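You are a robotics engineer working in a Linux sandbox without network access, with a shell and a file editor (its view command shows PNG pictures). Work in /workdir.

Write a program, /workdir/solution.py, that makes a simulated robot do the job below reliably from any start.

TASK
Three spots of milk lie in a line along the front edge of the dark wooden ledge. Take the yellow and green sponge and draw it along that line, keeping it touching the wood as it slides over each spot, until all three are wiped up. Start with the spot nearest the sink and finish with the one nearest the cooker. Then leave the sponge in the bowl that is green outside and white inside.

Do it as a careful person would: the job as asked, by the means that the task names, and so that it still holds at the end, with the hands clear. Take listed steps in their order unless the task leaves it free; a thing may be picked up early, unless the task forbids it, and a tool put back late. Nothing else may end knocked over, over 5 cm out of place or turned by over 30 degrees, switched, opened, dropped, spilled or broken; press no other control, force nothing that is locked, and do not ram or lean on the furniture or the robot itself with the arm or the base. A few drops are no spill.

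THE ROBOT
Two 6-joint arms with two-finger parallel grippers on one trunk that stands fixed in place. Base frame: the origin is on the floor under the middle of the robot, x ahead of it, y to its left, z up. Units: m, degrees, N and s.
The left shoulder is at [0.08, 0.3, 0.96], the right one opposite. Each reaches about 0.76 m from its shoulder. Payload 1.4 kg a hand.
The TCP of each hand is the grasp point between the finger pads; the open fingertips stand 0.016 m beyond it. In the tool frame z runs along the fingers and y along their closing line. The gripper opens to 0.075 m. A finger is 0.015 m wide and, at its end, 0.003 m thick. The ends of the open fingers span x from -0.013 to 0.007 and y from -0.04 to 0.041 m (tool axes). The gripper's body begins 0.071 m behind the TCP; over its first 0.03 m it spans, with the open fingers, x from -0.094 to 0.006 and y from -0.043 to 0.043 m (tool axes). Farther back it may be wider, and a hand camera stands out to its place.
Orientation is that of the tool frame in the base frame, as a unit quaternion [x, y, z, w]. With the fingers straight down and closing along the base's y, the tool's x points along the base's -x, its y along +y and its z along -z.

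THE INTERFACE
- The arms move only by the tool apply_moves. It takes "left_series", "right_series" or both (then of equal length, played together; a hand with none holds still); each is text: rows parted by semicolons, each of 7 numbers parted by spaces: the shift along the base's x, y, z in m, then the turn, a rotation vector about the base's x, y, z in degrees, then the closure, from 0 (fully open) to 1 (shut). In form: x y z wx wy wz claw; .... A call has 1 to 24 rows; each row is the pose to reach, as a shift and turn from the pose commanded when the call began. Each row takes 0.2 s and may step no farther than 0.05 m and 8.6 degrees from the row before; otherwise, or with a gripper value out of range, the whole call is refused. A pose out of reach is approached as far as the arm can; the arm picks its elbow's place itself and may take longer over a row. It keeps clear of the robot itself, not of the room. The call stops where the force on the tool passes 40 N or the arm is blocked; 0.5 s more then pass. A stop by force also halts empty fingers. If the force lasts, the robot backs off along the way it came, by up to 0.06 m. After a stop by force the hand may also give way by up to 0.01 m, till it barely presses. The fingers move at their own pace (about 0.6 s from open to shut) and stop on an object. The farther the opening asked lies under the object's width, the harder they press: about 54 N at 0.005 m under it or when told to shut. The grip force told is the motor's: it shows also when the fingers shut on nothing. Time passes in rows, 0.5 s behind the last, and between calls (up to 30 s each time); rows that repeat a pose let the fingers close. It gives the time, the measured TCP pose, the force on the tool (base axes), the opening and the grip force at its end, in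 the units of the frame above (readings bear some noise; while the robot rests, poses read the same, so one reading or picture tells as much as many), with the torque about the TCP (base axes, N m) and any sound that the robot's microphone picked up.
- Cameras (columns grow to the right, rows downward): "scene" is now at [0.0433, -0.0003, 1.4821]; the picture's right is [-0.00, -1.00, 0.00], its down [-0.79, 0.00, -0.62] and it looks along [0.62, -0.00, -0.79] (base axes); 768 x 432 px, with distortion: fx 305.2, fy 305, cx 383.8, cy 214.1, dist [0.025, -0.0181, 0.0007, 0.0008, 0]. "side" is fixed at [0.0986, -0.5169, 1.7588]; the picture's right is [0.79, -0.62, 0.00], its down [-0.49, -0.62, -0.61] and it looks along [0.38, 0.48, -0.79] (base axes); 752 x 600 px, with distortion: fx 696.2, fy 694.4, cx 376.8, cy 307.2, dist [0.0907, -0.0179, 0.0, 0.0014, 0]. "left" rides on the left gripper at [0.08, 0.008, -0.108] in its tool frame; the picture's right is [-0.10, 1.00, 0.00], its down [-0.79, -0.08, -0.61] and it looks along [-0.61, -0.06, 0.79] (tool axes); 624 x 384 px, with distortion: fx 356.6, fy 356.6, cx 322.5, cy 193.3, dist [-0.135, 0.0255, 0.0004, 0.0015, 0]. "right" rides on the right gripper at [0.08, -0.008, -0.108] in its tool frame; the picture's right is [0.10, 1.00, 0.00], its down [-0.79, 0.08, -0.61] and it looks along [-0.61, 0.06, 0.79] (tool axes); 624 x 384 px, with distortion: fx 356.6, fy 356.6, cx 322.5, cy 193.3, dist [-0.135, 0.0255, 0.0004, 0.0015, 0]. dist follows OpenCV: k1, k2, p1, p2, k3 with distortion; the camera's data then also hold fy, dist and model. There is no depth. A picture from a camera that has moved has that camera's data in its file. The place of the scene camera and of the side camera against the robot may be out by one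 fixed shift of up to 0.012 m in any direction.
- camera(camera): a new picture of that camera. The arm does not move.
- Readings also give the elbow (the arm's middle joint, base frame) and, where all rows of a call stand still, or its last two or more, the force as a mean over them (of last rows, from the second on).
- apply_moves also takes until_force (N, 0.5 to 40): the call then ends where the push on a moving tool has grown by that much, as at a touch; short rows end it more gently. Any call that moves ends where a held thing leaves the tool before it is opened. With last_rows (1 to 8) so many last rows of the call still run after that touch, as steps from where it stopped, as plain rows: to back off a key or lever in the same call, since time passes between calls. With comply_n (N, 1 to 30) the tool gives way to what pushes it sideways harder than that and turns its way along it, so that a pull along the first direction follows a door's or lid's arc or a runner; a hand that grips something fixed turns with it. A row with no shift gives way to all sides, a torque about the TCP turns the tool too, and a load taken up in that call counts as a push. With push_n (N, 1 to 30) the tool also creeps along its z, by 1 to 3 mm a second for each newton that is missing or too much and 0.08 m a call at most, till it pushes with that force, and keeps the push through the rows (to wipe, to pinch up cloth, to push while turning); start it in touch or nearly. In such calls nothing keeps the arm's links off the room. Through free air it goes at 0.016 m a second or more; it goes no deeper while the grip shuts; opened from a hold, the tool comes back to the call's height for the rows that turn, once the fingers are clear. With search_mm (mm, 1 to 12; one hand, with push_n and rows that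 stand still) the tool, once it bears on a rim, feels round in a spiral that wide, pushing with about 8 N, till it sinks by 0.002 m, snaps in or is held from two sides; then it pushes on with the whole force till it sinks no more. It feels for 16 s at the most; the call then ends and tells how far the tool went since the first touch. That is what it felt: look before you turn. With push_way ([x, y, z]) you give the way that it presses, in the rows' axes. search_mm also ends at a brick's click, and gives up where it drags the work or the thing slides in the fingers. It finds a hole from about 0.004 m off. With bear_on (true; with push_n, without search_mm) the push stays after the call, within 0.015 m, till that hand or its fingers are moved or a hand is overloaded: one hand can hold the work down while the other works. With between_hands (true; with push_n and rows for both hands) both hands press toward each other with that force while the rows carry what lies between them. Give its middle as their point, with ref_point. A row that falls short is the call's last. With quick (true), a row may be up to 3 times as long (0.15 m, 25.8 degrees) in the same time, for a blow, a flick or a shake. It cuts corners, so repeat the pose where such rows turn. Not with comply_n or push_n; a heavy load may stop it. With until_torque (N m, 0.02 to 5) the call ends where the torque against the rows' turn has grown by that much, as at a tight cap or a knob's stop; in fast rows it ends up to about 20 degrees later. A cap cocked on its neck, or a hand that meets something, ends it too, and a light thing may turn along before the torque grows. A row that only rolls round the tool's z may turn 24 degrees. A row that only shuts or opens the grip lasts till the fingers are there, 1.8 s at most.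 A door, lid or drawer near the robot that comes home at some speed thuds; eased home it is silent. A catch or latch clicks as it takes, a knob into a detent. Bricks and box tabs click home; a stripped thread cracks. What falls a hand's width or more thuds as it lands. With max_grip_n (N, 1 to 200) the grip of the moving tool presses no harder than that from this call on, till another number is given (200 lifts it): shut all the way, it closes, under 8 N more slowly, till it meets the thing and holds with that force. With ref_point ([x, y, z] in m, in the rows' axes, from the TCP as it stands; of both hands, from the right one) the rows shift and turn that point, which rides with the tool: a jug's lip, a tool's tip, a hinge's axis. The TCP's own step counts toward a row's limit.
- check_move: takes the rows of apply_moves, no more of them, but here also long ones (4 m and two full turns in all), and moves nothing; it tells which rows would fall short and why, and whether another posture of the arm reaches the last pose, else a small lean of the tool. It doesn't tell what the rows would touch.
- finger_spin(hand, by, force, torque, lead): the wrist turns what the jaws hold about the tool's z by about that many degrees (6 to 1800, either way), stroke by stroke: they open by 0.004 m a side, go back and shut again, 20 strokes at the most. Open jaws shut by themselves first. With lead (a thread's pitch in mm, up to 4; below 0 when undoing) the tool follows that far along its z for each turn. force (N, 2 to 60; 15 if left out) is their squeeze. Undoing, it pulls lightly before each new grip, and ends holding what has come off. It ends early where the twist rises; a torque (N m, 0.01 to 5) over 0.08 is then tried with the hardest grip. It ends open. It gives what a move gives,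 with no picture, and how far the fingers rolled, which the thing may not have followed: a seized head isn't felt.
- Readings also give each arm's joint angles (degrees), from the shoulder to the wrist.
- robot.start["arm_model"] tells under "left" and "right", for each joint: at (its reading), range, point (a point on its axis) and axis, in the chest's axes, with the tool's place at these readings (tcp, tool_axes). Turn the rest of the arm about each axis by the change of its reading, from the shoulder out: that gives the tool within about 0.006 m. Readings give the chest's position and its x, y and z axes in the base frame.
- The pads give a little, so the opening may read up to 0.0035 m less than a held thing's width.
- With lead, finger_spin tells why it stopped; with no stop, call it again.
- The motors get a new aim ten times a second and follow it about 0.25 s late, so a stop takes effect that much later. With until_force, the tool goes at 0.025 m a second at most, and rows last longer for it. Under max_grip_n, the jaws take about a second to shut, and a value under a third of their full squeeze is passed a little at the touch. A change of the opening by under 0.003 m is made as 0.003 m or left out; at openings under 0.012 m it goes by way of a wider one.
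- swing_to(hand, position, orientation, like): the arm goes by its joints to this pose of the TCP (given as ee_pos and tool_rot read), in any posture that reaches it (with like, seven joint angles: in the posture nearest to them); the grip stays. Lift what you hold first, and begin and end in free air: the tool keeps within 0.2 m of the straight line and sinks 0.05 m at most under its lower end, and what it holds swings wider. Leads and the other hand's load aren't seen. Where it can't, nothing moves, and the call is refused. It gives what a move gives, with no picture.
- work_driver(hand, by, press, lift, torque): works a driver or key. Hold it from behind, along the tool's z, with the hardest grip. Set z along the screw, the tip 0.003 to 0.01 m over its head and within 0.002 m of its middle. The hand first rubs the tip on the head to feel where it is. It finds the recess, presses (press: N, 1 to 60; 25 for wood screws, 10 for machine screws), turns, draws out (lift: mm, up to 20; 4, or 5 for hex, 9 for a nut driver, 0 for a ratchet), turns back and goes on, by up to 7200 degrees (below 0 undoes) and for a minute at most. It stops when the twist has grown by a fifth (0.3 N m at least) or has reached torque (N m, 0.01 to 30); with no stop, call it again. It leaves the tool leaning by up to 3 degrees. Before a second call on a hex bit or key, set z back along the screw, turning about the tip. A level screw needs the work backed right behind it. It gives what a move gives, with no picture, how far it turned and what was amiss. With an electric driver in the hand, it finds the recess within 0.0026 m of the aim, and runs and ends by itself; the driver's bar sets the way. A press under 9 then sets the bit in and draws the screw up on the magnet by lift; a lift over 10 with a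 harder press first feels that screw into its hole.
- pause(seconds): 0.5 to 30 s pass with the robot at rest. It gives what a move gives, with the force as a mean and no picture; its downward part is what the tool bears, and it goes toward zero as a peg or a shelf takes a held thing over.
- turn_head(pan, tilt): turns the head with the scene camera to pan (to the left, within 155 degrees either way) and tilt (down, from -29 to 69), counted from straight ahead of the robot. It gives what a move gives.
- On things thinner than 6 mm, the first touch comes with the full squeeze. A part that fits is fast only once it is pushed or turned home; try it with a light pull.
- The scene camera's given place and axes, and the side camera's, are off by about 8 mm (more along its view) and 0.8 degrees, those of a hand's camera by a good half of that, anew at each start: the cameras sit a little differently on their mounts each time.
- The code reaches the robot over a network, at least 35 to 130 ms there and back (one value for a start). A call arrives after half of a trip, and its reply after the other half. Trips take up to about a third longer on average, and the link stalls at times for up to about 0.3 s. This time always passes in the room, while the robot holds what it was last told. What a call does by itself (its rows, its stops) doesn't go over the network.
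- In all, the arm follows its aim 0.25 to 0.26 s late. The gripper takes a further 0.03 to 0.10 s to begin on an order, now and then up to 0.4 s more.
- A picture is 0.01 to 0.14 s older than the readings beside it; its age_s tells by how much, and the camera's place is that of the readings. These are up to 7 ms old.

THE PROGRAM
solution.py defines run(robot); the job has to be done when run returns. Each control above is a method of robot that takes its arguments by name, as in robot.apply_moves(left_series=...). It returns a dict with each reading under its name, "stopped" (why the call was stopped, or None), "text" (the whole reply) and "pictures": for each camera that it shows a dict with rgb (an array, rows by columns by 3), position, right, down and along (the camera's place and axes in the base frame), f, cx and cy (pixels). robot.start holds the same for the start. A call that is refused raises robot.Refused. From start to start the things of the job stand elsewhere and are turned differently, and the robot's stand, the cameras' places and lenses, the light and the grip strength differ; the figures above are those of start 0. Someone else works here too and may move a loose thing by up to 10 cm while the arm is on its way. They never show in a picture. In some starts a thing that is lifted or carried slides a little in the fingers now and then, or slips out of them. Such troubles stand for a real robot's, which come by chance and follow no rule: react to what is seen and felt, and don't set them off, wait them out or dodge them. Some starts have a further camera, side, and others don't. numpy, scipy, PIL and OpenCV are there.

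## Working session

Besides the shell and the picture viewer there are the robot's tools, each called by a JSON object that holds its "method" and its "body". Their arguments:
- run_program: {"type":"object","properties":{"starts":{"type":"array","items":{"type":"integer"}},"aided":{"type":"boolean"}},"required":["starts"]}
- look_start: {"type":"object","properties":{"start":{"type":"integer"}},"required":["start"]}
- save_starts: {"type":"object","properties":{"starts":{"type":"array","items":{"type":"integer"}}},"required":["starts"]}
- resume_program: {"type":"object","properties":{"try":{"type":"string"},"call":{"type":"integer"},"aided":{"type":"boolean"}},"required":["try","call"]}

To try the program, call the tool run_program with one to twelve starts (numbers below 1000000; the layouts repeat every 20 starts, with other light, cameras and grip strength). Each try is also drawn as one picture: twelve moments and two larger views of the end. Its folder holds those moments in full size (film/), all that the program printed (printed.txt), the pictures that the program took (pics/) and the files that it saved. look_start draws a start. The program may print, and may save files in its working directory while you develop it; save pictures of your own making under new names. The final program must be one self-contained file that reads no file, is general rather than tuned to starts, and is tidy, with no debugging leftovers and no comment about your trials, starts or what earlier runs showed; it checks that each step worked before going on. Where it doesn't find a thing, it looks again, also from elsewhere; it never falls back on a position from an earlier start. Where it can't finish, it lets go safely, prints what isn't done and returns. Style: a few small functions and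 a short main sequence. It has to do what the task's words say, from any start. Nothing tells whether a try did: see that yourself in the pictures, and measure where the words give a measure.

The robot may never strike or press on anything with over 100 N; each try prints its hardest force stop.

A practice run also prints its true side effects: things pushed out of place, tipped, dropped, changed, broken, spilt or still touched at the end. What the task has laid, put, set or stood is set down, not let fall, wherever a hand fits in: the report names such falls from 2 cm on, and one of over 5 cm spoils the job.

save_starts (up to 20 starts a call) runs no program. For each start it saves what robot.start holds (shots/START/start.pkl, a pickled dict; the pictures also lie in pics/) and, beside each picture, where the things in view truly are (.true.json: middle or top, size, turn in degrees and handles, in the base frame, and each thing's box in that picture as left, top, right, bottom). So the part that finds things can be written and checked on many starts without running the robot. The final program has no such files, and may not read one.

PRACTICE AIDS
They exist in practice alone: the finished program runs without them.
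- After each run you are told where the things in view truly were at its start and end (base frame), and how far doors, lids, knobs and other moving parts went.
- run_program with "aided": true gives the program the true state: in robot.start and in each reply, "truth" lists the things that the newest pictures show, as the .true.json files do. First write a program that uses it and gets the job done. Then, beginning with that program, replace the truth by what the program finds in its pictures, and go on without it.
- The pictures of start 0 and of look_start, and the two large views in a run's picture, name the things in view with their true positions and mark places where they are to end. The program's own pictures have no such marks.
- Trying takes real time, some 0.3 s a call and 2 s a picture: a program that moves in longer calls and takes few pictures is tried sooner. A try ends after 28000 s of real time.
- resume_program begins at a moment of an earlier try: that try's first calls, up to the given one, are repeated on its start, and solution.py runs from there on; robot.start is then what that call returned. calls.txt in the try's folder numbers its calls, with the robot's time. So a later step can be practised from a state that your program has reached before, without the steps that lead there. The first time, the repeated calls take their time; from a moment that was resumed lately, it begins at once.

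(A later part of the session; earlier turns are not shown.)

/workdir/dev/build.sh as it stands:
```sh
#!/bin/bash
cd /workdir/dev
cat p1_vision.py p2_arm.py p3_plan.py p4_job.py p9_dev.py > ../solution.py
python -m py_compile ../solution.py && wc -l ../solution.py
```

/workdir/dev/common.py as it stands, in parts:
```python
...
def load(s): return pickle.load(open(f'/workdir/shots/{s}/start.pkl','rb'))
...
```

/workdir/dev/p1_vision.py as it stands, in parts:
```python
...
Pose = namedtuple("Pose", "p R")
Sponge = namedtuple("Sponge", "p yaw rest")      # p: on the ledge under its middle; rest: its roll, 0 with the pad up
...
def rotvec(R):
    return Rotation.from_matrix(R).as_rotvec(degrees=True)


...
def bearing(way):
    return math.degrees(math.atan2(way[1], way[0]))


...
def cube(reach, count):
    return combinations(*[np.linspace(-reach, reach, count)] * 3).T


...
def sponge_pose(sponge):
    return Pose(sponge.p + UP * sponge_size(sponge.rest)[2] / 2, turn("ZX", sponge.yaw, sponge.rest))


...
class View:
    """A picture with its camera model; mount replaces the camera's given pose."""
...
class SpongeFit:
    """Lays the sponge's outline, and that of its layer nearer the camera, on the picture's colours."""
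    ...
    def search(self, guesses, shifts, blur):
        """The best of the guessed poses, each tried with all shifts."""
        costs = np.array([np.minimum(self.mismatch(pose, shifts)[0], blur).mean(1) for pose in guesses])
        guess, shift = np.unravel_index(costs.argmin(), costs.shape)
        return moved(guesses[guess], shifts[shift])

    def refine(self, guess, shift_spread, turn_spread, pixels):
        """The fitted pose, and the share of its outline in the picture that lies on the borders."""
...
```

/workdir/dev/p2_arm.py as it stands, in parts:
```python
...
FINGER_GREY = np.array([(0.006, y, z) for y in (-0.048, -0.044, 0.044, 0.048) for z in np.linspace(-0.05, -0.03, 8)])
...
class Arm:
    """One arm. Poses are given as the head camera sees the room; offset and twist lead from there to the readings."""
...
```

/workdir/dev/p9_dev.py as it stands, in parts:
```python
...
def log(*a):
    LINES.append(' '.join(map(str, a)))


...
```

View /workdir/dev/v.png

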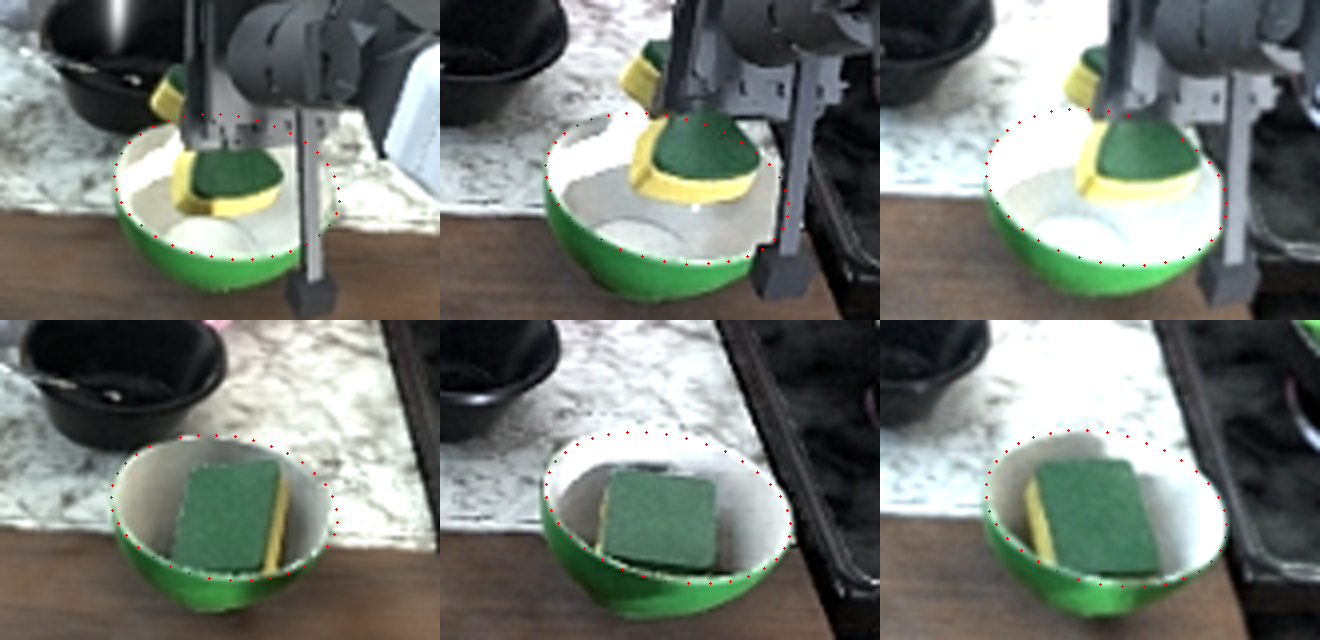

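```bash
cd /workdir/dev; cat > t36.py <<'E'
# last alignment over the bowl against the truth
import sys,re,glob,numpy as np
num=lambda s:np.array([float(x) for x in re.findall(r'-?\d+\.?\d*(?:e-?\d+)?',s)])
rows=[]
for f in sorted(sum((glob.glob(f'../runs/{r}*/log.txt') for r in sys.argv[1:]),[])):
    L=open(f).read().split('\n')
    for i,l in enumerate(L):
        if 'bowl over' in l and '] align' in L[i+1] and 'None' not in L[i+1] and ' bowl [' in L[i-1] and 'sponge [' in L[i-1]:
            t=L[i-1];ts=num(t.split('sponge')[1])[:3];tb=num(t.split(' bowl ')[1])[:3];b=num(l.split('over')[1]);a=num(L[i+1].split('align')[1])
            end=[x for x in L[i:] if ' pic ' in x][-1]
            try: es=num(end.split('sponge')[1])[:3];eb=num(end.split(' bowl ')[1])[:3]
            except IndexError: continue
            err=((ts-tb)-(a[3:6]+a[:3]-b[:3]))[:2]*1e3;raw=((ts-tb)-(a[3:6]-b[:3]))[:2]*1e3
            rows.append((f[8:-8],b[7],*(a[:2]*1e3),*raw,*err,*((es-tb)[:2]*1e3),np.linalg.norm(eb-tb)*1e3))
A=np.array([r[1:] for r in rows]);print(len(A),'pitch shift(x,y) raw(x,y) err(x,y) end(x,y) bowlmoved');print(np.percentile(A,[0,10,50,90,100],axis=0).round(0))
for r in rows:
    if r[-1]>3.5 or abs(r[7])>9: print(r[0],np.round(r[1:]).astype(int))
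E
python t36.py 007 008 009 014 015 016 017; ./build.sh
```

```text
72 pitch shift(x,y) raw(x,y) err(x,y) end(x,y) bowlmoved
[[  0. -26. -16.  -6. -15. -10. -15.  -8. -27.   0.]
 [  0.  -7. -12.  -4. -11.  -3.  -6.  -3.  -5.   0.]
 [  0.   1.  -0.   1.  -3.   0.  -2.   0.  -2.   0.]
 [ 20.   8.  10.   6.   7.   7.   2.   6.   1.   3.]
 [ 20.  13.  18.  10.  10.  28.   6.  18.   6.  14.]]
008_start30 [ 15  -7  14   6   7  13  -7  11 -14  11]
008_start36 [15 -2  7  2 -2  4 -9 -3 -9  7]
009_start50 [ 20 -16  15  -5   9  11  -6  -1 -21  11]
009_start56 [ 15 -26  12   1  -3  28 -15  18 -19  14]
014_start70 [ 20 -15  18   1   9  16  -9  -1 -27  13]
1095 ../solution.py
```

{"method": "run_program", "body": {"starts": [1010,1015,90], "aided": true}}

```text
start 1010: the program ran to its end; ended at 114 s after 91 calls; force stops 0; side effects: none; picture: runs/020_start1010/film.png
truly, at the start (base frame, m): sponge middle [0.495, -0.034, 0.926]; cereal bowl middle [0.668, -0.113, 0.944], turned -10.0 degrees
truly, at the end (base frame, m): sponge middle [0.669, -0.135, 0.953]; cereal bowl middle [0.665, -0.125, 0.944], turned -11.0 degrees
truly, parts that move: salt canister spout turns from 0 (shut) to 60 (open) degrees: -0 at the start, -0 to -0 on the way, -0 at the end; seasoning jar flip lid turns from 0 (shut) to 150 (open) degrees: -0 at the start, -0 to -0 on the way, -0 at the end

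start 1015: the program ran to its end; ended at 221 s after 162 calls; force stops 0; side effects: none; picture: runs/020_start1015/film.png
truly, at the start (base frame, m): sponge middle [0.517, 0.015, 0.926]; cereal bowl middle [0.59, -0.181, 0.944], turned 86.0 degrees; seasoning jar middle [0.693, 0.238, 0.973], turned -20.0 degrees; seasoning jar flip lid middle [0.693, 0.238, 1.04], turned to -0.0 degrees (shut 0.0, open 150.0); spinach leaf middle [0.722, -0.417, 0.979], turned 10.0 degrees
truly, at the end (base frame, m): sponge middle [0.59, -0.18, 0.95]; cereal bowl middle [0.59, -0.181, 0.944], turned 86.0 degrees; spinach leaf middle [0.722, -0.417, 0.979], turned 10.0 degrees
truly, parts that move: seasoning jar flip lid turns from 0 (shut) to 150 (open) degrees: -0 at the start, -0 to -0 on the way, -0 at the end; salt canister spout turns from 0 (shut) to 60 (open) degrees: -0 at the start, -0 to -0 on the way, -0 at the end
Setback: the sponge does not lie where it was seen
Setback: the sponge does not lie where it was seen
Setback: the sponge does not lie where it was seen
Setback: the sponge is out of reach for this grip

start 90: the program ran to its end; ended at 128 s after 100 calls; force stops 0; side effects: none; picture: runs/020_start90/film.png
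truly, at the start (base frame, m): sponge middle [0.495, -0.034, 0.926]; cereal bowl middle [0.668, -0.113, 0.944], turned -10.0 degrees
truly, at the end (base frame, m): sponge middle [0.687, -0.122, 0.954]; cereal bowl middle [0.675, -0.12, 0.944], turned -28.0 degrees
truly, parts that move: salt canister spout turns from 0 (shut) to 60 (open) degrees: -0 at the start, -0 to -0 on the way, -0 at the end; seasoning jar flip lid turns from 0 (shut) to 150 (open) degrees: -0 at the start, -0 to -0 on the way, -0 at the end
```

```bash
cd /workdir/dev; sed -i 's/if r\[-1\]>3.5 or abs(r\[7\])>9:/if r[1]>=10 or r[-1]>3.5 or abs(r[7])>9:/' t36.py; python t36.py 008 009 014 015 016 017 020 | tail -n +7; grep -h -E "sight|Setback|fetch|\] scene" ../runs/020_start1015/log.txt | sed 's/spots=.*//; s/F=.*//' | cut -c1-200 | head -24; awk '/bowl over/{f=1} f{print; n++} n>8{exit}' ../runs/020_start90/log.txt | cut -c1-200
```

```text
008_start28 [15 -4  1  0 -6  4 -7  5 -4  0]
008_start30 [ 15  -7  14   6   7  13  -7  11 -14  11]
008_start36 [15 -2  7  2 -2  4 -9 -3 -9  7]
008_start38 [20  6 -7  5 -9 -1 -2  6 -5  3]
009_start48 [ 15   1  -7   2 -10   2  -3   6  -2   1]
009_start49 [10  3  9  6  6  3 -3  3 -3  0]
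009_start50 [ 20 -16  15  -5   9  11  -6  -1 -21  11]
009_start56 [ 15 -26  12   1  -3  28 -15  18 -19  14]
009_start58 [20  1 -4  0 -2 -1  1 -5  6  1]
014_start61 [ 15  12 -14   9 -15  -3  -1   3  -1   0]
014_start68 [ 15   7 -14   2 -11  -5   3   2   1   0]
014_start70 [ 20 -15  18   1   9  16  -9  -1 -27  13]
015_start13 [ 15 -11   7  -4   1   7  -6   6  -7   3]
015_start18 [20 -1  2 -1 -2  0 -4  8 -5  3]
015_start78 [20 -2  0  1 -1  3 -1  7 -4  2]
016_start18 [20 -2  0  0 -2  2 -2  6 -4  1]
016_start38 [ 20   6 -14   6 -13   0   1   7   1   0]
016_start78 [20 -4  0 -4 -3  0 -3  8 -1  1]
017_start76 [15 -4  0  4 -5  8 -5  5 -5  2]
017_start78 [20 -2  1  1 -2  3 -3  8 -4  2]
020_start1010 [ 20 -16  17  -4  11  12  -6   1 -22  12]
020_start90 [ 20 -18  20  -1  12  17  -8  19  -9  10]
[  10.1] scene sponge=Sponge(p=array([0.5132, 0.0169, 0.91  ]), yaw=25.813846518800833, rest=0) bowl=[ 0.589 -0.178  0.978] 
[  10.1] fetch left 0.803 Held(ang=[-0. 38. -5.] p=[-0.004   0.      0.0258] yaw=26 rest=0) 
[  16.8] sight offset [ 23.3  18.4 -14.7] twist [-3.8 -6.   0. ] share 1.000 left pose=[ 0.4311 -0.0074  1.0127] ang=[ 25.3  41.8 -11.3] lag=[-0.   2.4  3.2] 
[  18.7] sight offset [0. 0. 0.] twist [0. 0. 0.] share 1.000 left pose=[0.5065 0.0243 0.9556] ang=[26.1 34.3  1.4] lag=[-1.1 -0.3  0.5] 
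[  18.7] Setback: the sponge does not lie where it was seen
[  25.8] scene sponge=Sponge(p=array([0.5132, 0.0171, 0.91  ]), yaw=25.800560100037252, rest=0) bowl=[ 0.589 -0.18   0.978] 
[  25.8] fetch left 0.801 Held(ang=[-0. 38. -5.] p=[-0.004   0.      0.0258] yaw=26 rest=0) 
[  32.4] sight offset [ 23.   16.8 -14.8] twist [-3.7 -5.8  0.2] share 1.000 left pose=[ 0.4324 -0.0013  1.016 ] ang=[ 24.9  42.3 -10.8] lag=[1.  6.7 6.4] 
[  36.1] sight offset [0. 0. 0.] twist [0. 0. 0.] share 0.952 left pose=[0.508  0.025  0.9534] ang=[25.3 34.8  2.4] lag=[ 3.1  8.1 -5.8] 
[  36.1] Setback: the sponge does not lie where it was seen
[  43.3] scene sponge=Sponge(p=array([0.5133, 0.0171, 0.91  ]), yaw=25.737761481067686, rest=0) bowl=[ 0.588 -0.179  0.978] 
[  43.3] fetch left 0.800 Held(ang=[-0. 38. -5.] p=[-0.004   0.      0.0258] yaw=26 rest=0) 
[  49.8] sight offset [ 23.2  17.3 -15.3] twist [-3.5 -5.7  0.1] share 0.992 left pose=[ 0.4369 -0.0009  1.021 ] ang=[ 25.3  43.3 -10.5] lag=[ 5.6  7.6 10.9] 
[  54.8] sight offset [ 21.2  13.1 -12.6] twist [-3.2 -6.3  3.2] share 0.993 left pose=[0.4846 0.0115 0.9664] ang=[29.2 40.9 -5.8] lag=[9.3 6.  9.2] 
[  59.2] sight offset [ 22.9  14.  -12.7] twist [-3.  -6.6  3. ] share 0.993 left pose=[0.4809 0.0081 0.9651] ang=[25.5 40.1 -4.7] lag=[5.5 9.1 7.3] 
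[  62.7] sight offset [0. 0. 0.] twist [0. 0. 0.] share 0.905 left pose=[0.5118 0.0185 0.9823] ang=[23.  36.1 -1.1] lag=[ 8.8  7.8 18.2] 
[  62.7] Setback: the sponge does not lie where it was seen
[  69.4] scene sponge=Sponge(p=array([0.5144, 0.0152, 0.91  ]), yaw=22.3337318933019, rest=0) bowl=[ 0.588 -0.179  0.978] 
[  69.4] fetch left 0.646 Held(ang=[-0. 42.  0.] p=[-0.004   0.      0.0236] yaw=22 rest=0) 
[  75.8] sight offset [ 24.4  17.6 -12.7] twist [-3.9 -5.7 -0.1] share 0.979 left pose=[ 0.4249 -0.0101  1.0036] ang=[22.  45.3 -5.2] lag=[-3.3  2.1 -1.7] 
[  75.8] Setback: the sponge is out of reach for this grip
[  83.2] scene sponge=Sponge(p=array([0.5143, 0.0153, 0.91  ]), yaw=22.144981579216562, rest=0) bowl=[ 0.589 -0.179  0.978] 
[  83.2] fetch left 1.618 Held(ang=[-0. 45. -5.] p=[-0.004   0.      0.0252] yaw=22 rest=0) 
[  89.0] sight offset [14.3 -1.7 -4.7] twist [ 2.6 -1.9 -3.1] share 1.000 right pose=[ 0.4471 -0.0083  1.0001] ang=[18.7 36.7  2. ] lag=[-1.6 -0.7  2.2] 
[ 111.2] bowl over [ 0.657 -0.097  0.978] [ 0.657 -0.094  0.978] [19.0229 20.    ] 2.124
[ 111.2] align [-0.018  0.02   0.   ] believed [ 0.6555 -0.0936  1.0317]
         #91 r rows=2 t=113.0 p=[0.6806, -0.1194, 1.0416] ang=[17.9 59.1  2.9] F=[-13.1, -3.2, -5.9] w=0.0336 gf=9.2  
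         #92 r rows=2 t=114.0 p=[0.6841, -0.1198, 1.0479] ang=[17.9 59.7  2.9] F=[-11.6, -2.6, -4.5] w=0.0336 gf=9.9  
         #93 r rows=2 t=115.0 p=[0.6838, -0.1205, 1.0273] ang=[17.8 57.4  3. ] F=[-8.5, -2.7, -4.8] w=0.0336 gf=9.8  
         #94 r rows=2 t=116.0 p=[0.6847, -0.1205, 1.0655] ang=[17.9 60.9  2.8] F=[-12.0, -3.6, -4.3] w=0.0336 gf=9.4  
         #95 r rows=11 t=118.8 p=[0.6914, -0.1178, 0.9787] ang=[18.4 61.8  3. ] F=[5.0, 1.5, 4.0] w=0.0338 gf=9.7  
[ 118.8] down right pose=[ 0.6592 -0.0966  0.9722] ang=[19.3 60.7  0.1] lag=[ 7.9  2.4 14. ] F=[5.0, 1.5, 4.0] w=0.0338 gf=9.7
         #96 r rows=1 t=120.8 p=[0.6929, -0.1158, 0.9822] ang=[18.7 62.8  3. ] F=[3.2, 0.9, 0.7] w=0.075 gf=0.0  
```

```bash
cd /workdir/dev; cat >> t36.py <<'E'
B=np.array([r[2:6] for r in rows]);bowls=[]
for f,r in zip(rows,rows): pass
sh,raw=B[:,:2],B[:,2:4];ray=np.array([.93,-.37]);side=np.array([.37,.93])
for name,c in (('raw',0*sh),('full',sh),('half',.5*sh),('lateral',np.outer(sh@side,side)),('.7lateral',.7*np.outer(sh@side,side)),('.7lat+.3ray',.7*np.outer(sh@side,side)+.3*np.outer(sh@ray,ray))):
    e=raw-c;print(name,'rms',np.sqrt((e**2).mean(0)).round(1),'norm p50/90/max',np.percentile(np.linalg.norm(e,axis=1),[50,90,100]).round(1))
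E
python t36.py 008 009 014 015 016 017 020 | tail -n 6; python - <<'E'
import pickle,types,re
exec(open('p1_vision.py').read()+open('p2_arm.py').read()+open('p3_plan.py').read())
L=pickle.load(open('../runs/020_start1015/log.pkl','rb'));start=L.pop(0);arm=Arm(types.SimpleNamespace(start=start),'left')
g=View(start['pictures']['left']).pose;h=arm.reading;nom=Pose(h.R.T@(g.p-h.p),h.R.T@g.R)
lying=sponge_pose(Sponge(np.array([.5132,.0169,.91]),25.8,0))
for i,(n,cam,r) in enumerate(L[:14]):
    if cam!='left': continue
    p=r['pictures'][cam];g=View(p).pose;R=g.R@nom.R.T;hand=Pose(g.p-R@nom.p,R);fit=SpongeFit(View(p,arm.mount),FINGER_GREY)
    guess=Pose(hand.R.T@(lying.p-hand.p+[.02,.015,-.012]),hand.R.T@lying.R)
    seen,share=fit.refine(fit.search([guess],cube(.03,19),15),[0.02]*3,[4]*3,1.5);Rr=lying.R@seen.R.T
    t=[t for t in r['truth'] if t['name']=='sponge'][0];c=np.array(t['corners'])[:,:2];e=sorted([c[1]-c[0],c[2]-c[1]],key=lambda v:-np.linalg.norm(v))[0]
    print(i,share.round(2),rotvec(Rr@hand.R.T).round(1),((hand.p-lying.p+Rr@seen.p)*1e3).round(0),t['centre'],round(bearing(e)%180))
E
```

```text
raw rms [3.9 7.2] norm p50/90/max [ 6.7 12.8 17.8]
full rms [6.1 4.4] norm p50/90/max [ 4.  10.7 31.8]
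half rms [3.6 4.1] norm p50/90/max [ 4.1  7.8 17.2]
lateral rms [5.  3.5] norm p50/90/max [ 4.9  9.6 15.2]
.7lateral rms [4.6 4.1] norm p50/90/max [ 4.5 10.  15.6]
.7lat+.3ray rms [3.3 3.8] norm p50/90/max [ 3.6  7.5 11.6]
1 1.0 [-3.8 -6.   0.1] [ 23.  18. -15.] [0.517, 0.015, 0.926] 26
2 1.0 [ -6.1 -10.1  -0.3] [  9.  27. -44.] [0.517, 0.015, 0.926] 26
4 1.0 [-3.8 -5.9  0.1] [ 24.  17. -15.] [0.517, 0.015, 0.926] 26
5 0.95 [ -7.1 -11.1  -0. ] [ 11.  22. -46.] [0.517, 0.015, 0.926] 26
7 0.99 [-3.5 -5.9  0.2] [ 24.  18. -15.] [0.517, 0.015, 0.926] 26
8 0.99 [-3.2 -6.5  3.3] [ 22.  14. -13.] [0.518, 0.013, 0.926] 22
9 0.99 [-3.1 -6.6  3.2] [ 23.  14. -12.] [0.518, 0.013, 0.926] 22
10 0.9 [ -4.3 -10.6   2.7] [ 23.  22. -31.] [0.518, 0.013, 0.926] 22
12 0.98 [-3.8 -6.   3.4] [ 24.  21. -13.] [0.518, 0.013, 0.926] 22
```

```bash
cd /workdir/dev; sed -n 8,16p ../runs/020_start1015/log.txt | cut -c1-170; cat > x_swing.py <<'E'


def run(robot):
    np.set_printoptions(precision=1, suppress=True, linewidth=200)
    side = "left" if robot.start["clock"] < 50 else "right"
    for k in range(8):
        r = robot.start if k == 0 else robot.pause(seconds=0.5)
        print(round(r["clock"], 2), np.array(r[side + "_ee_pos"]) * 1000, r[side + "_joint angles"], r[side + "_contact_force"])
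E
cat p1_vision.py x_swing.py > ../solution.py
```

```text
[        carry (0.163, right, Held(ang=[-0. 34.  0.] p=[-0.004   0.      0.0242] yaw=26 rest=0), [0.4987 0.02   0.91  ], 0.000) 
[        slide (0.334, left, Held(ang=[90. 38.  0.] p=[-0.      0.0016  0.0309] yaw=-154 rest=0), [0.4687 0.04   0.91  ], -60.000)
         #7 l rows=18 t=16.8 p=[0.4544, 0.011, 0.998] ang=[25.9 38.  -5.3] F=[3.3, -3.7, 2.5] w=0.0749 gf=0.1  
         #8 pic 1 left sponge [0.517, 0.015, 0.926] yaw 26 top 0.942 bowl [0.59, -0.181, 0.944]
[  16.8] sight offset [ 23.3  18.4 -14.7] twist [-3.8 -6.   0. ] share 1.000 left pose=[ 0.4311 -0.0074  1.0127] ang=[ 25.3  41.8 -11.3] lag=[-0.   2.4  3.2] F=[3.3, -3.7
         #9 l rows=5 t=18.7 p=[0.5065, 0.0243, 0.9556] ang=[26.1 34.3  1.4] F=[-3.3, 2.4, -0.8] w=0.0749 gf=0.0  
         #10 pic 2 left sponge [0.517, 0.015, 0.926] yaw 26 top 0.942 bowl [0.59, -0.181, 0.944]
[  18.7] sight offset [0. 0. 0.] twist [0. 0. 0.] share 1.000 left pose=[0.5065 0.0243 0.9556] ang=[26.1 34.3  1.4] lag=[-1.1 -0.3  0.5] F=[-3.3, 2.4, -0.8] w=0.0749 gf=0
[  18.7] Setback: the sponge does not lie where it was seen
```

{"method": "resume_program", "body": {"try": "020_start1015", "call": 9, "aided": true}}

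```text
start 1015: the program ran to its end; ended at 26 s after 7 calls; force stops 0; side effects: sponge is still touched; sponge was laid on the spill, not wiped over it; picture: runs/021_start1015/film.png
truly, at the start (base frame, m): sponge middle [0.517, 0.015, 0.926]; cereal bowl middle [0.59, -0.181, 0.944], turned 86.0 degrees; seasoning jar middle [0.693, 0.238, 0.973], turned -20.0 degrees; seasoning jar flip lid middle [0.693, 0.238, 1.04], turned to -0.0 degrees (shut 0.0, open 150.0); spinach leaf middle [0.722, -0.417, 0.979], turned 10.0 degrees
truly, at the end (base frame, m): sponge middle [0.517, 0.015, 0.926]; cereal bowl middle [0.59, -0.181, 0.944], turned 86.0 degrees; salt canister middle [0.73, 0.155, 0.979], turned -24.0 degrees; salt canister spout middle [0.722, 0.136, 1.047], turned to -0.0 degrees (shut 0.0, open 60.0); table fork middle [0.782, 0.018, 0.956], turned -50.0 degrees; seasoning jar middle [0.693, 0.238, 0.973], turned -20.0 degrees; seasoning jar flip lid middle [0.693, 0.238, 1.04], turned to -0.0 degrees (shut 0.0, open 150.0); black plastic bowl middle [0.807, -0.012, 0.939], turned -90.0 degrees; egg middle [0.91, -0.068, 0.943], turned -89.0 degrees
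truly, parts that move: seasoning jar flip lid turns from 0 (shut) to 150 (open) degrees: -0 at the start, -0 to -0 on the way, -0 at the end; salt canister spout turns from 0 (shut) to 60 (open) degrees: -0 at the start, -0 to -0 on the way, -0 at the end
18.7 [506.4  24.5 955.7] [37.5, 58.2, 0.0, 24.8, 81.3, 120.9, 58.7] [-3.8, 2.1, -0.4]
19.8 [505.4  25.2 946.5] [37.5, 59.7, 0.0, 23.7, 82.3, 120.9, 58.7] [7.3, -7.2, 2.6]
20.9 [507.6  23.7 946.6] [37.5, 59.7, 0.0, 23.8, 81.5, 120.9, 58.7] [7.2, -6.8, 1.6]
21.9 [510.   21.8 946. ] [37.5, 59.7, 0.0, 24.1, 80.7, 120.9, 58.7] [7.1, -7.0, 2.3]
23.0 [510.   21.8 946. ] [37.5, 59.7, 0.0, 24.1, 80.7, 120.9, 58.7] [7.9, -7.5, 2.1]
24.1 [510.   21.9 946.1] [37.5, 59.6, 0.0, 24.1, 80.7, 120.9, 58.7] [7.2, -6.2, 1.6]
25.1 [510.   21.9 946.1] [37.5, 59.6, 0.0, 24.1, 80.6, 120.9, 58.7] [7.6, -6.6, 2.7]
26.2 [510.   22.  946.2] [37.5, 59.6, 0.0, 24.1, 80.6, 120.9, 58.7] [7.9, -6.2, 1.1]
```

{"method": "resume_program", "body": {"try": "020_start90", "call": 93, "aided": true}}

```text
start 90: the program ran to its end; ended at 123 s after 7 calls; force stops 0; side effects: sponge is still touched; picture: runs/022_start90/film.png
truly, at the start (base frame, m): sponge middle [0.495, -0.034, 0.926]; cereal bowl middle [0.668, -0.113, 0.944], turned -10.0 degrees
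truly, at the end (base frame, m): sponge middle [0.683, -0.12, 1.0]; cereal bowl middle [0.668, -0.113, 0.944], turned -10.0 degrees; table fork middle [0.832, -0.032, 0.956], turned -50.0 degrees; black plastic bowl middle [0.857, -0.062, 0.939], turned -90.0 degrees; salt canister spout middle [0.772, 0.086, 1.047], turned to -0.0 degrees (shut 0.0, open 60.0); salt canister middle [0.78, 0.105, 0.979], turned -24.0 degrees; seasoning jar flip lid middle [0.743, 0.188, 1.04], turned to -0.0 degrees (shut 0.0, open 150.0); seasoning jar middle [0.743, 0.188, 0.973], turned -20.0 degrees; spinach leaf middle [0.817, -0.408, 0.973], turned 107.0 degrees; spinach leaf middle [0.818, -0.415, 0.975], turned 104.0 degrees; spinach leaf middle [0.793, -0.429, 0.977], turned -42.0 degrees; spinach leaf middle [0.857, -0.403, 0.973], turned 84.0 degrees; spinach leaf middle [0.864, -0.406, 0.979], turned 80.0 degrees; spinach leaf middle [0.789, -0.44, 0.971], turned -47.0 degrees; crumpled clear bag middle [0.987, 0.022, 0.951]; spinach leaf middle [0.772, -0.467, 0.979], turned 10.0 degrees
truly, parts that move: salt canister spout turns from 0 (shut) to 60 (open) degrees: -0 at the start, -0 to -0 on the way, -0 at the end; seasoning jar flip lid turns from 0 (shut) to 150 (open) degrees: -0 at the start, -0 to -0 on the way, -0 at the end
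115.0 [ 683.8 -120.5 1027.2] [15.0, 52.1, 0.0, 35.2, 35.1, 86.0, 1.0] [-10.0, -2.2, -4.9]
116.1 [ 683.9 -120.5 1028.5] [14.9, 52.1, 0.0, 35.2, 35.1, 86.0, 1.0] [-2.5, -0.4, -2.0]
117.2 [ 683.9 -120.5 1028.7] [14.9, 52.1, 0.0, 35.1, 35.1, 86.0, 1.0] [-2.0, -0.8, -1.9]
118.3 [ 684.  -120.6 1028.8] [14.9, 52.1, 0.0, 35.1, 35.1, 86.0, 1.0] [-2.6, 0.6, -2.8]
119.4 [ 684.  -120.6 1029. ] [14.9, 52.1, 0.0, 35.1, 35.1, 86.0, 1.0] [-1.6, -0.2, -2.0]
120.5 [ 684.  -120.6 1028.8] [14.9, 52.1, 0.0, 35.1, 35.1, 86.0, 1.0] [-2.3, 0.6, -1.7]
121.6 [ 684.1 -120.7 1029. ] [14.9, 52.1, 0.0, 35.1, 35.1, 86.0, 1.0] [-2.1, 0.2, -2.3]
122.7 [ 684.1 -120.7 1029.1] [14.9, 52.1, 0.0, 35.1, 35.1, 86.0, 1.0] [-2.2, 0.3, -2.0]
```

```bash
cd /workdir/dev; cp old/final_a.py ../solution.py; python - <<'E'
s=open('t36.py').read()
s=s[:s.index("B=np.array([r[2:6]")]
s=s.replace("np.linalg.norm(eb-tb)*1e3))","np.linalg.norm(eb-tb)*1e3));BW.append(b[:2])").replace("rows=[]","rows=[];BW=[]")
s+='''B=np.array([r[2:6] for r in rows]);sh,raw=B[:,:2],B[:,2:4];ray=np.array(BW)-[.04,0];ray/=np.linalg.norm(ray,axis=1,keepdims=True);side=ray[:,::-1]*[-1,1]
lat=(sh*side).sum(1,keepdims=True);yonly=np.c_[0*lat,lat/side[:,1:]]
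for name,c in (('raw',0*sh),('full',sh),('lateral',lat*side),('yonly',yonly),('.8yonly',.8*yonly)):
    e=raw-c;print(name,'mean',e.mean(0).round(1),'rms',np.sqrt((e**2).mean(0)).round(1),'norm p50/90/max',np.percentile(np.linalg.norm(e,axis=1),[50,90,100]).round(1))
'''
open('t36.py','w').write(s)
E
python t36.py 008 009 014 015 016 017 020 | tail -n 5
cat > t37.py <<'E'
# steadiness: change of the offset between sights of one approach, settle calls, misses
import sys,re,glob,numpy as np
num=lambda s:np.array([float(x) for x in re.findall(r'-?\d+\.?\d*(?:e-?\d+)?',s)])
J,N,E,n=[],[],[],0
for f in sorted(sum((glob.glob(f'../runs/{r}*/log.txt') for r in sys.argv[1:]),[])):
    prev=None;n+=1;k=0
    for l in open(f):
        if '] fetch' in l or 'entered' in l or 'pressed' in l:
            if k: N.append(k)
            prev=None;k=0
        if 'entered' in l: E.append(num(l.split('lag=')[1])[2])
        if ' sight ' in l:
            o=num(l.split('offset')[1])[:3];k+=1
            if prev is not None and o.any(): J.append(o-prev)
            prev=o
J=np.abs(J);print(n,'runs; offset jump p50/90/99/max',np.percentile(np.linalg.norm(J,axis=1),[50,90,99,100]).round(1),'sights',np.bincount(N),'entry lag',np.percentile(E,[50,90,100]).round(1))
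E
python t37.py 015 016 017 020
```

```text
raw mean [ 1.5 -2.8] rms [3.9 7.2] norm p50/90/max [ 6.7 12.8 17.8]
full mean [ 1.6 -2.4] rms [6.1 4.4] norm p50/90/max [ 4.  10.7 31.8]
lateral mean [ 1.7 -2.8] rms [5.  3.8] norm p50/90/max [ 5.2 10.4 14.7]
yonly mean [ 1.5 -2.7] rms [3.9 3.7] norm p50/90/max [ 4.4  8.  11.7]
.8yonly mean [ 1.5 -2.7] rms [3.9 3.7] norm p50/90/max [ 4.1  8.1 12.6]
33 runs; offset jump p50/90/99/max [ 1.8  3.4 15.3 22.4] sights [ 0  3 78 19  3  1] entry lag [ 5.4  9.4 13.6]
```

```bash
cd /workdir; ls; ls dev; cmp solution.py dev/old/final_a.py && echo same; wc -l solution.py dev/p*.py
```

```text
__pycache__
dev
pics
runs
shots
solution.py
start0
brief.sh
build.sh
common.py
crop.py
e1.py
e2.py
final.sh
fing.py
hand.pkl
hand.png
kin.py
lib0.py
m0.png
m12.png
m16.png
m4.png
m8.png
milk.pkl
mont.py
old
ortho.png
p1_vision.py
p2_arm.py
p3_plan.py
p4_job.py
p9_dev.py
summ.py
t1.py
t10.py
t11.py
t12.py
t13.py
t14.py
t15.py
t16.py
t17.py
t18.py
t19.py
t2.py
t20.py
t21.py
t22.py
t23.py
t24.py
t25.py
t26.py
t27.py
t28.py
t29.py
t3.py
t30.py
t31.py
t32.py
t33.py
t34.py
t35.py
t36.py
t37.py
t4.py
t5.py
t6.py
t7.py
t8.py
t9.py
v.png
v2.png
x_swing.py
same
  951 solution.py
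  372 dev/p1_vision.py
  187 dev/p2_arm.py
  152 dev/p3_plan.py
  253 dev/p4_job.py
  131 dev/p9_dev.py
 2046 total
```

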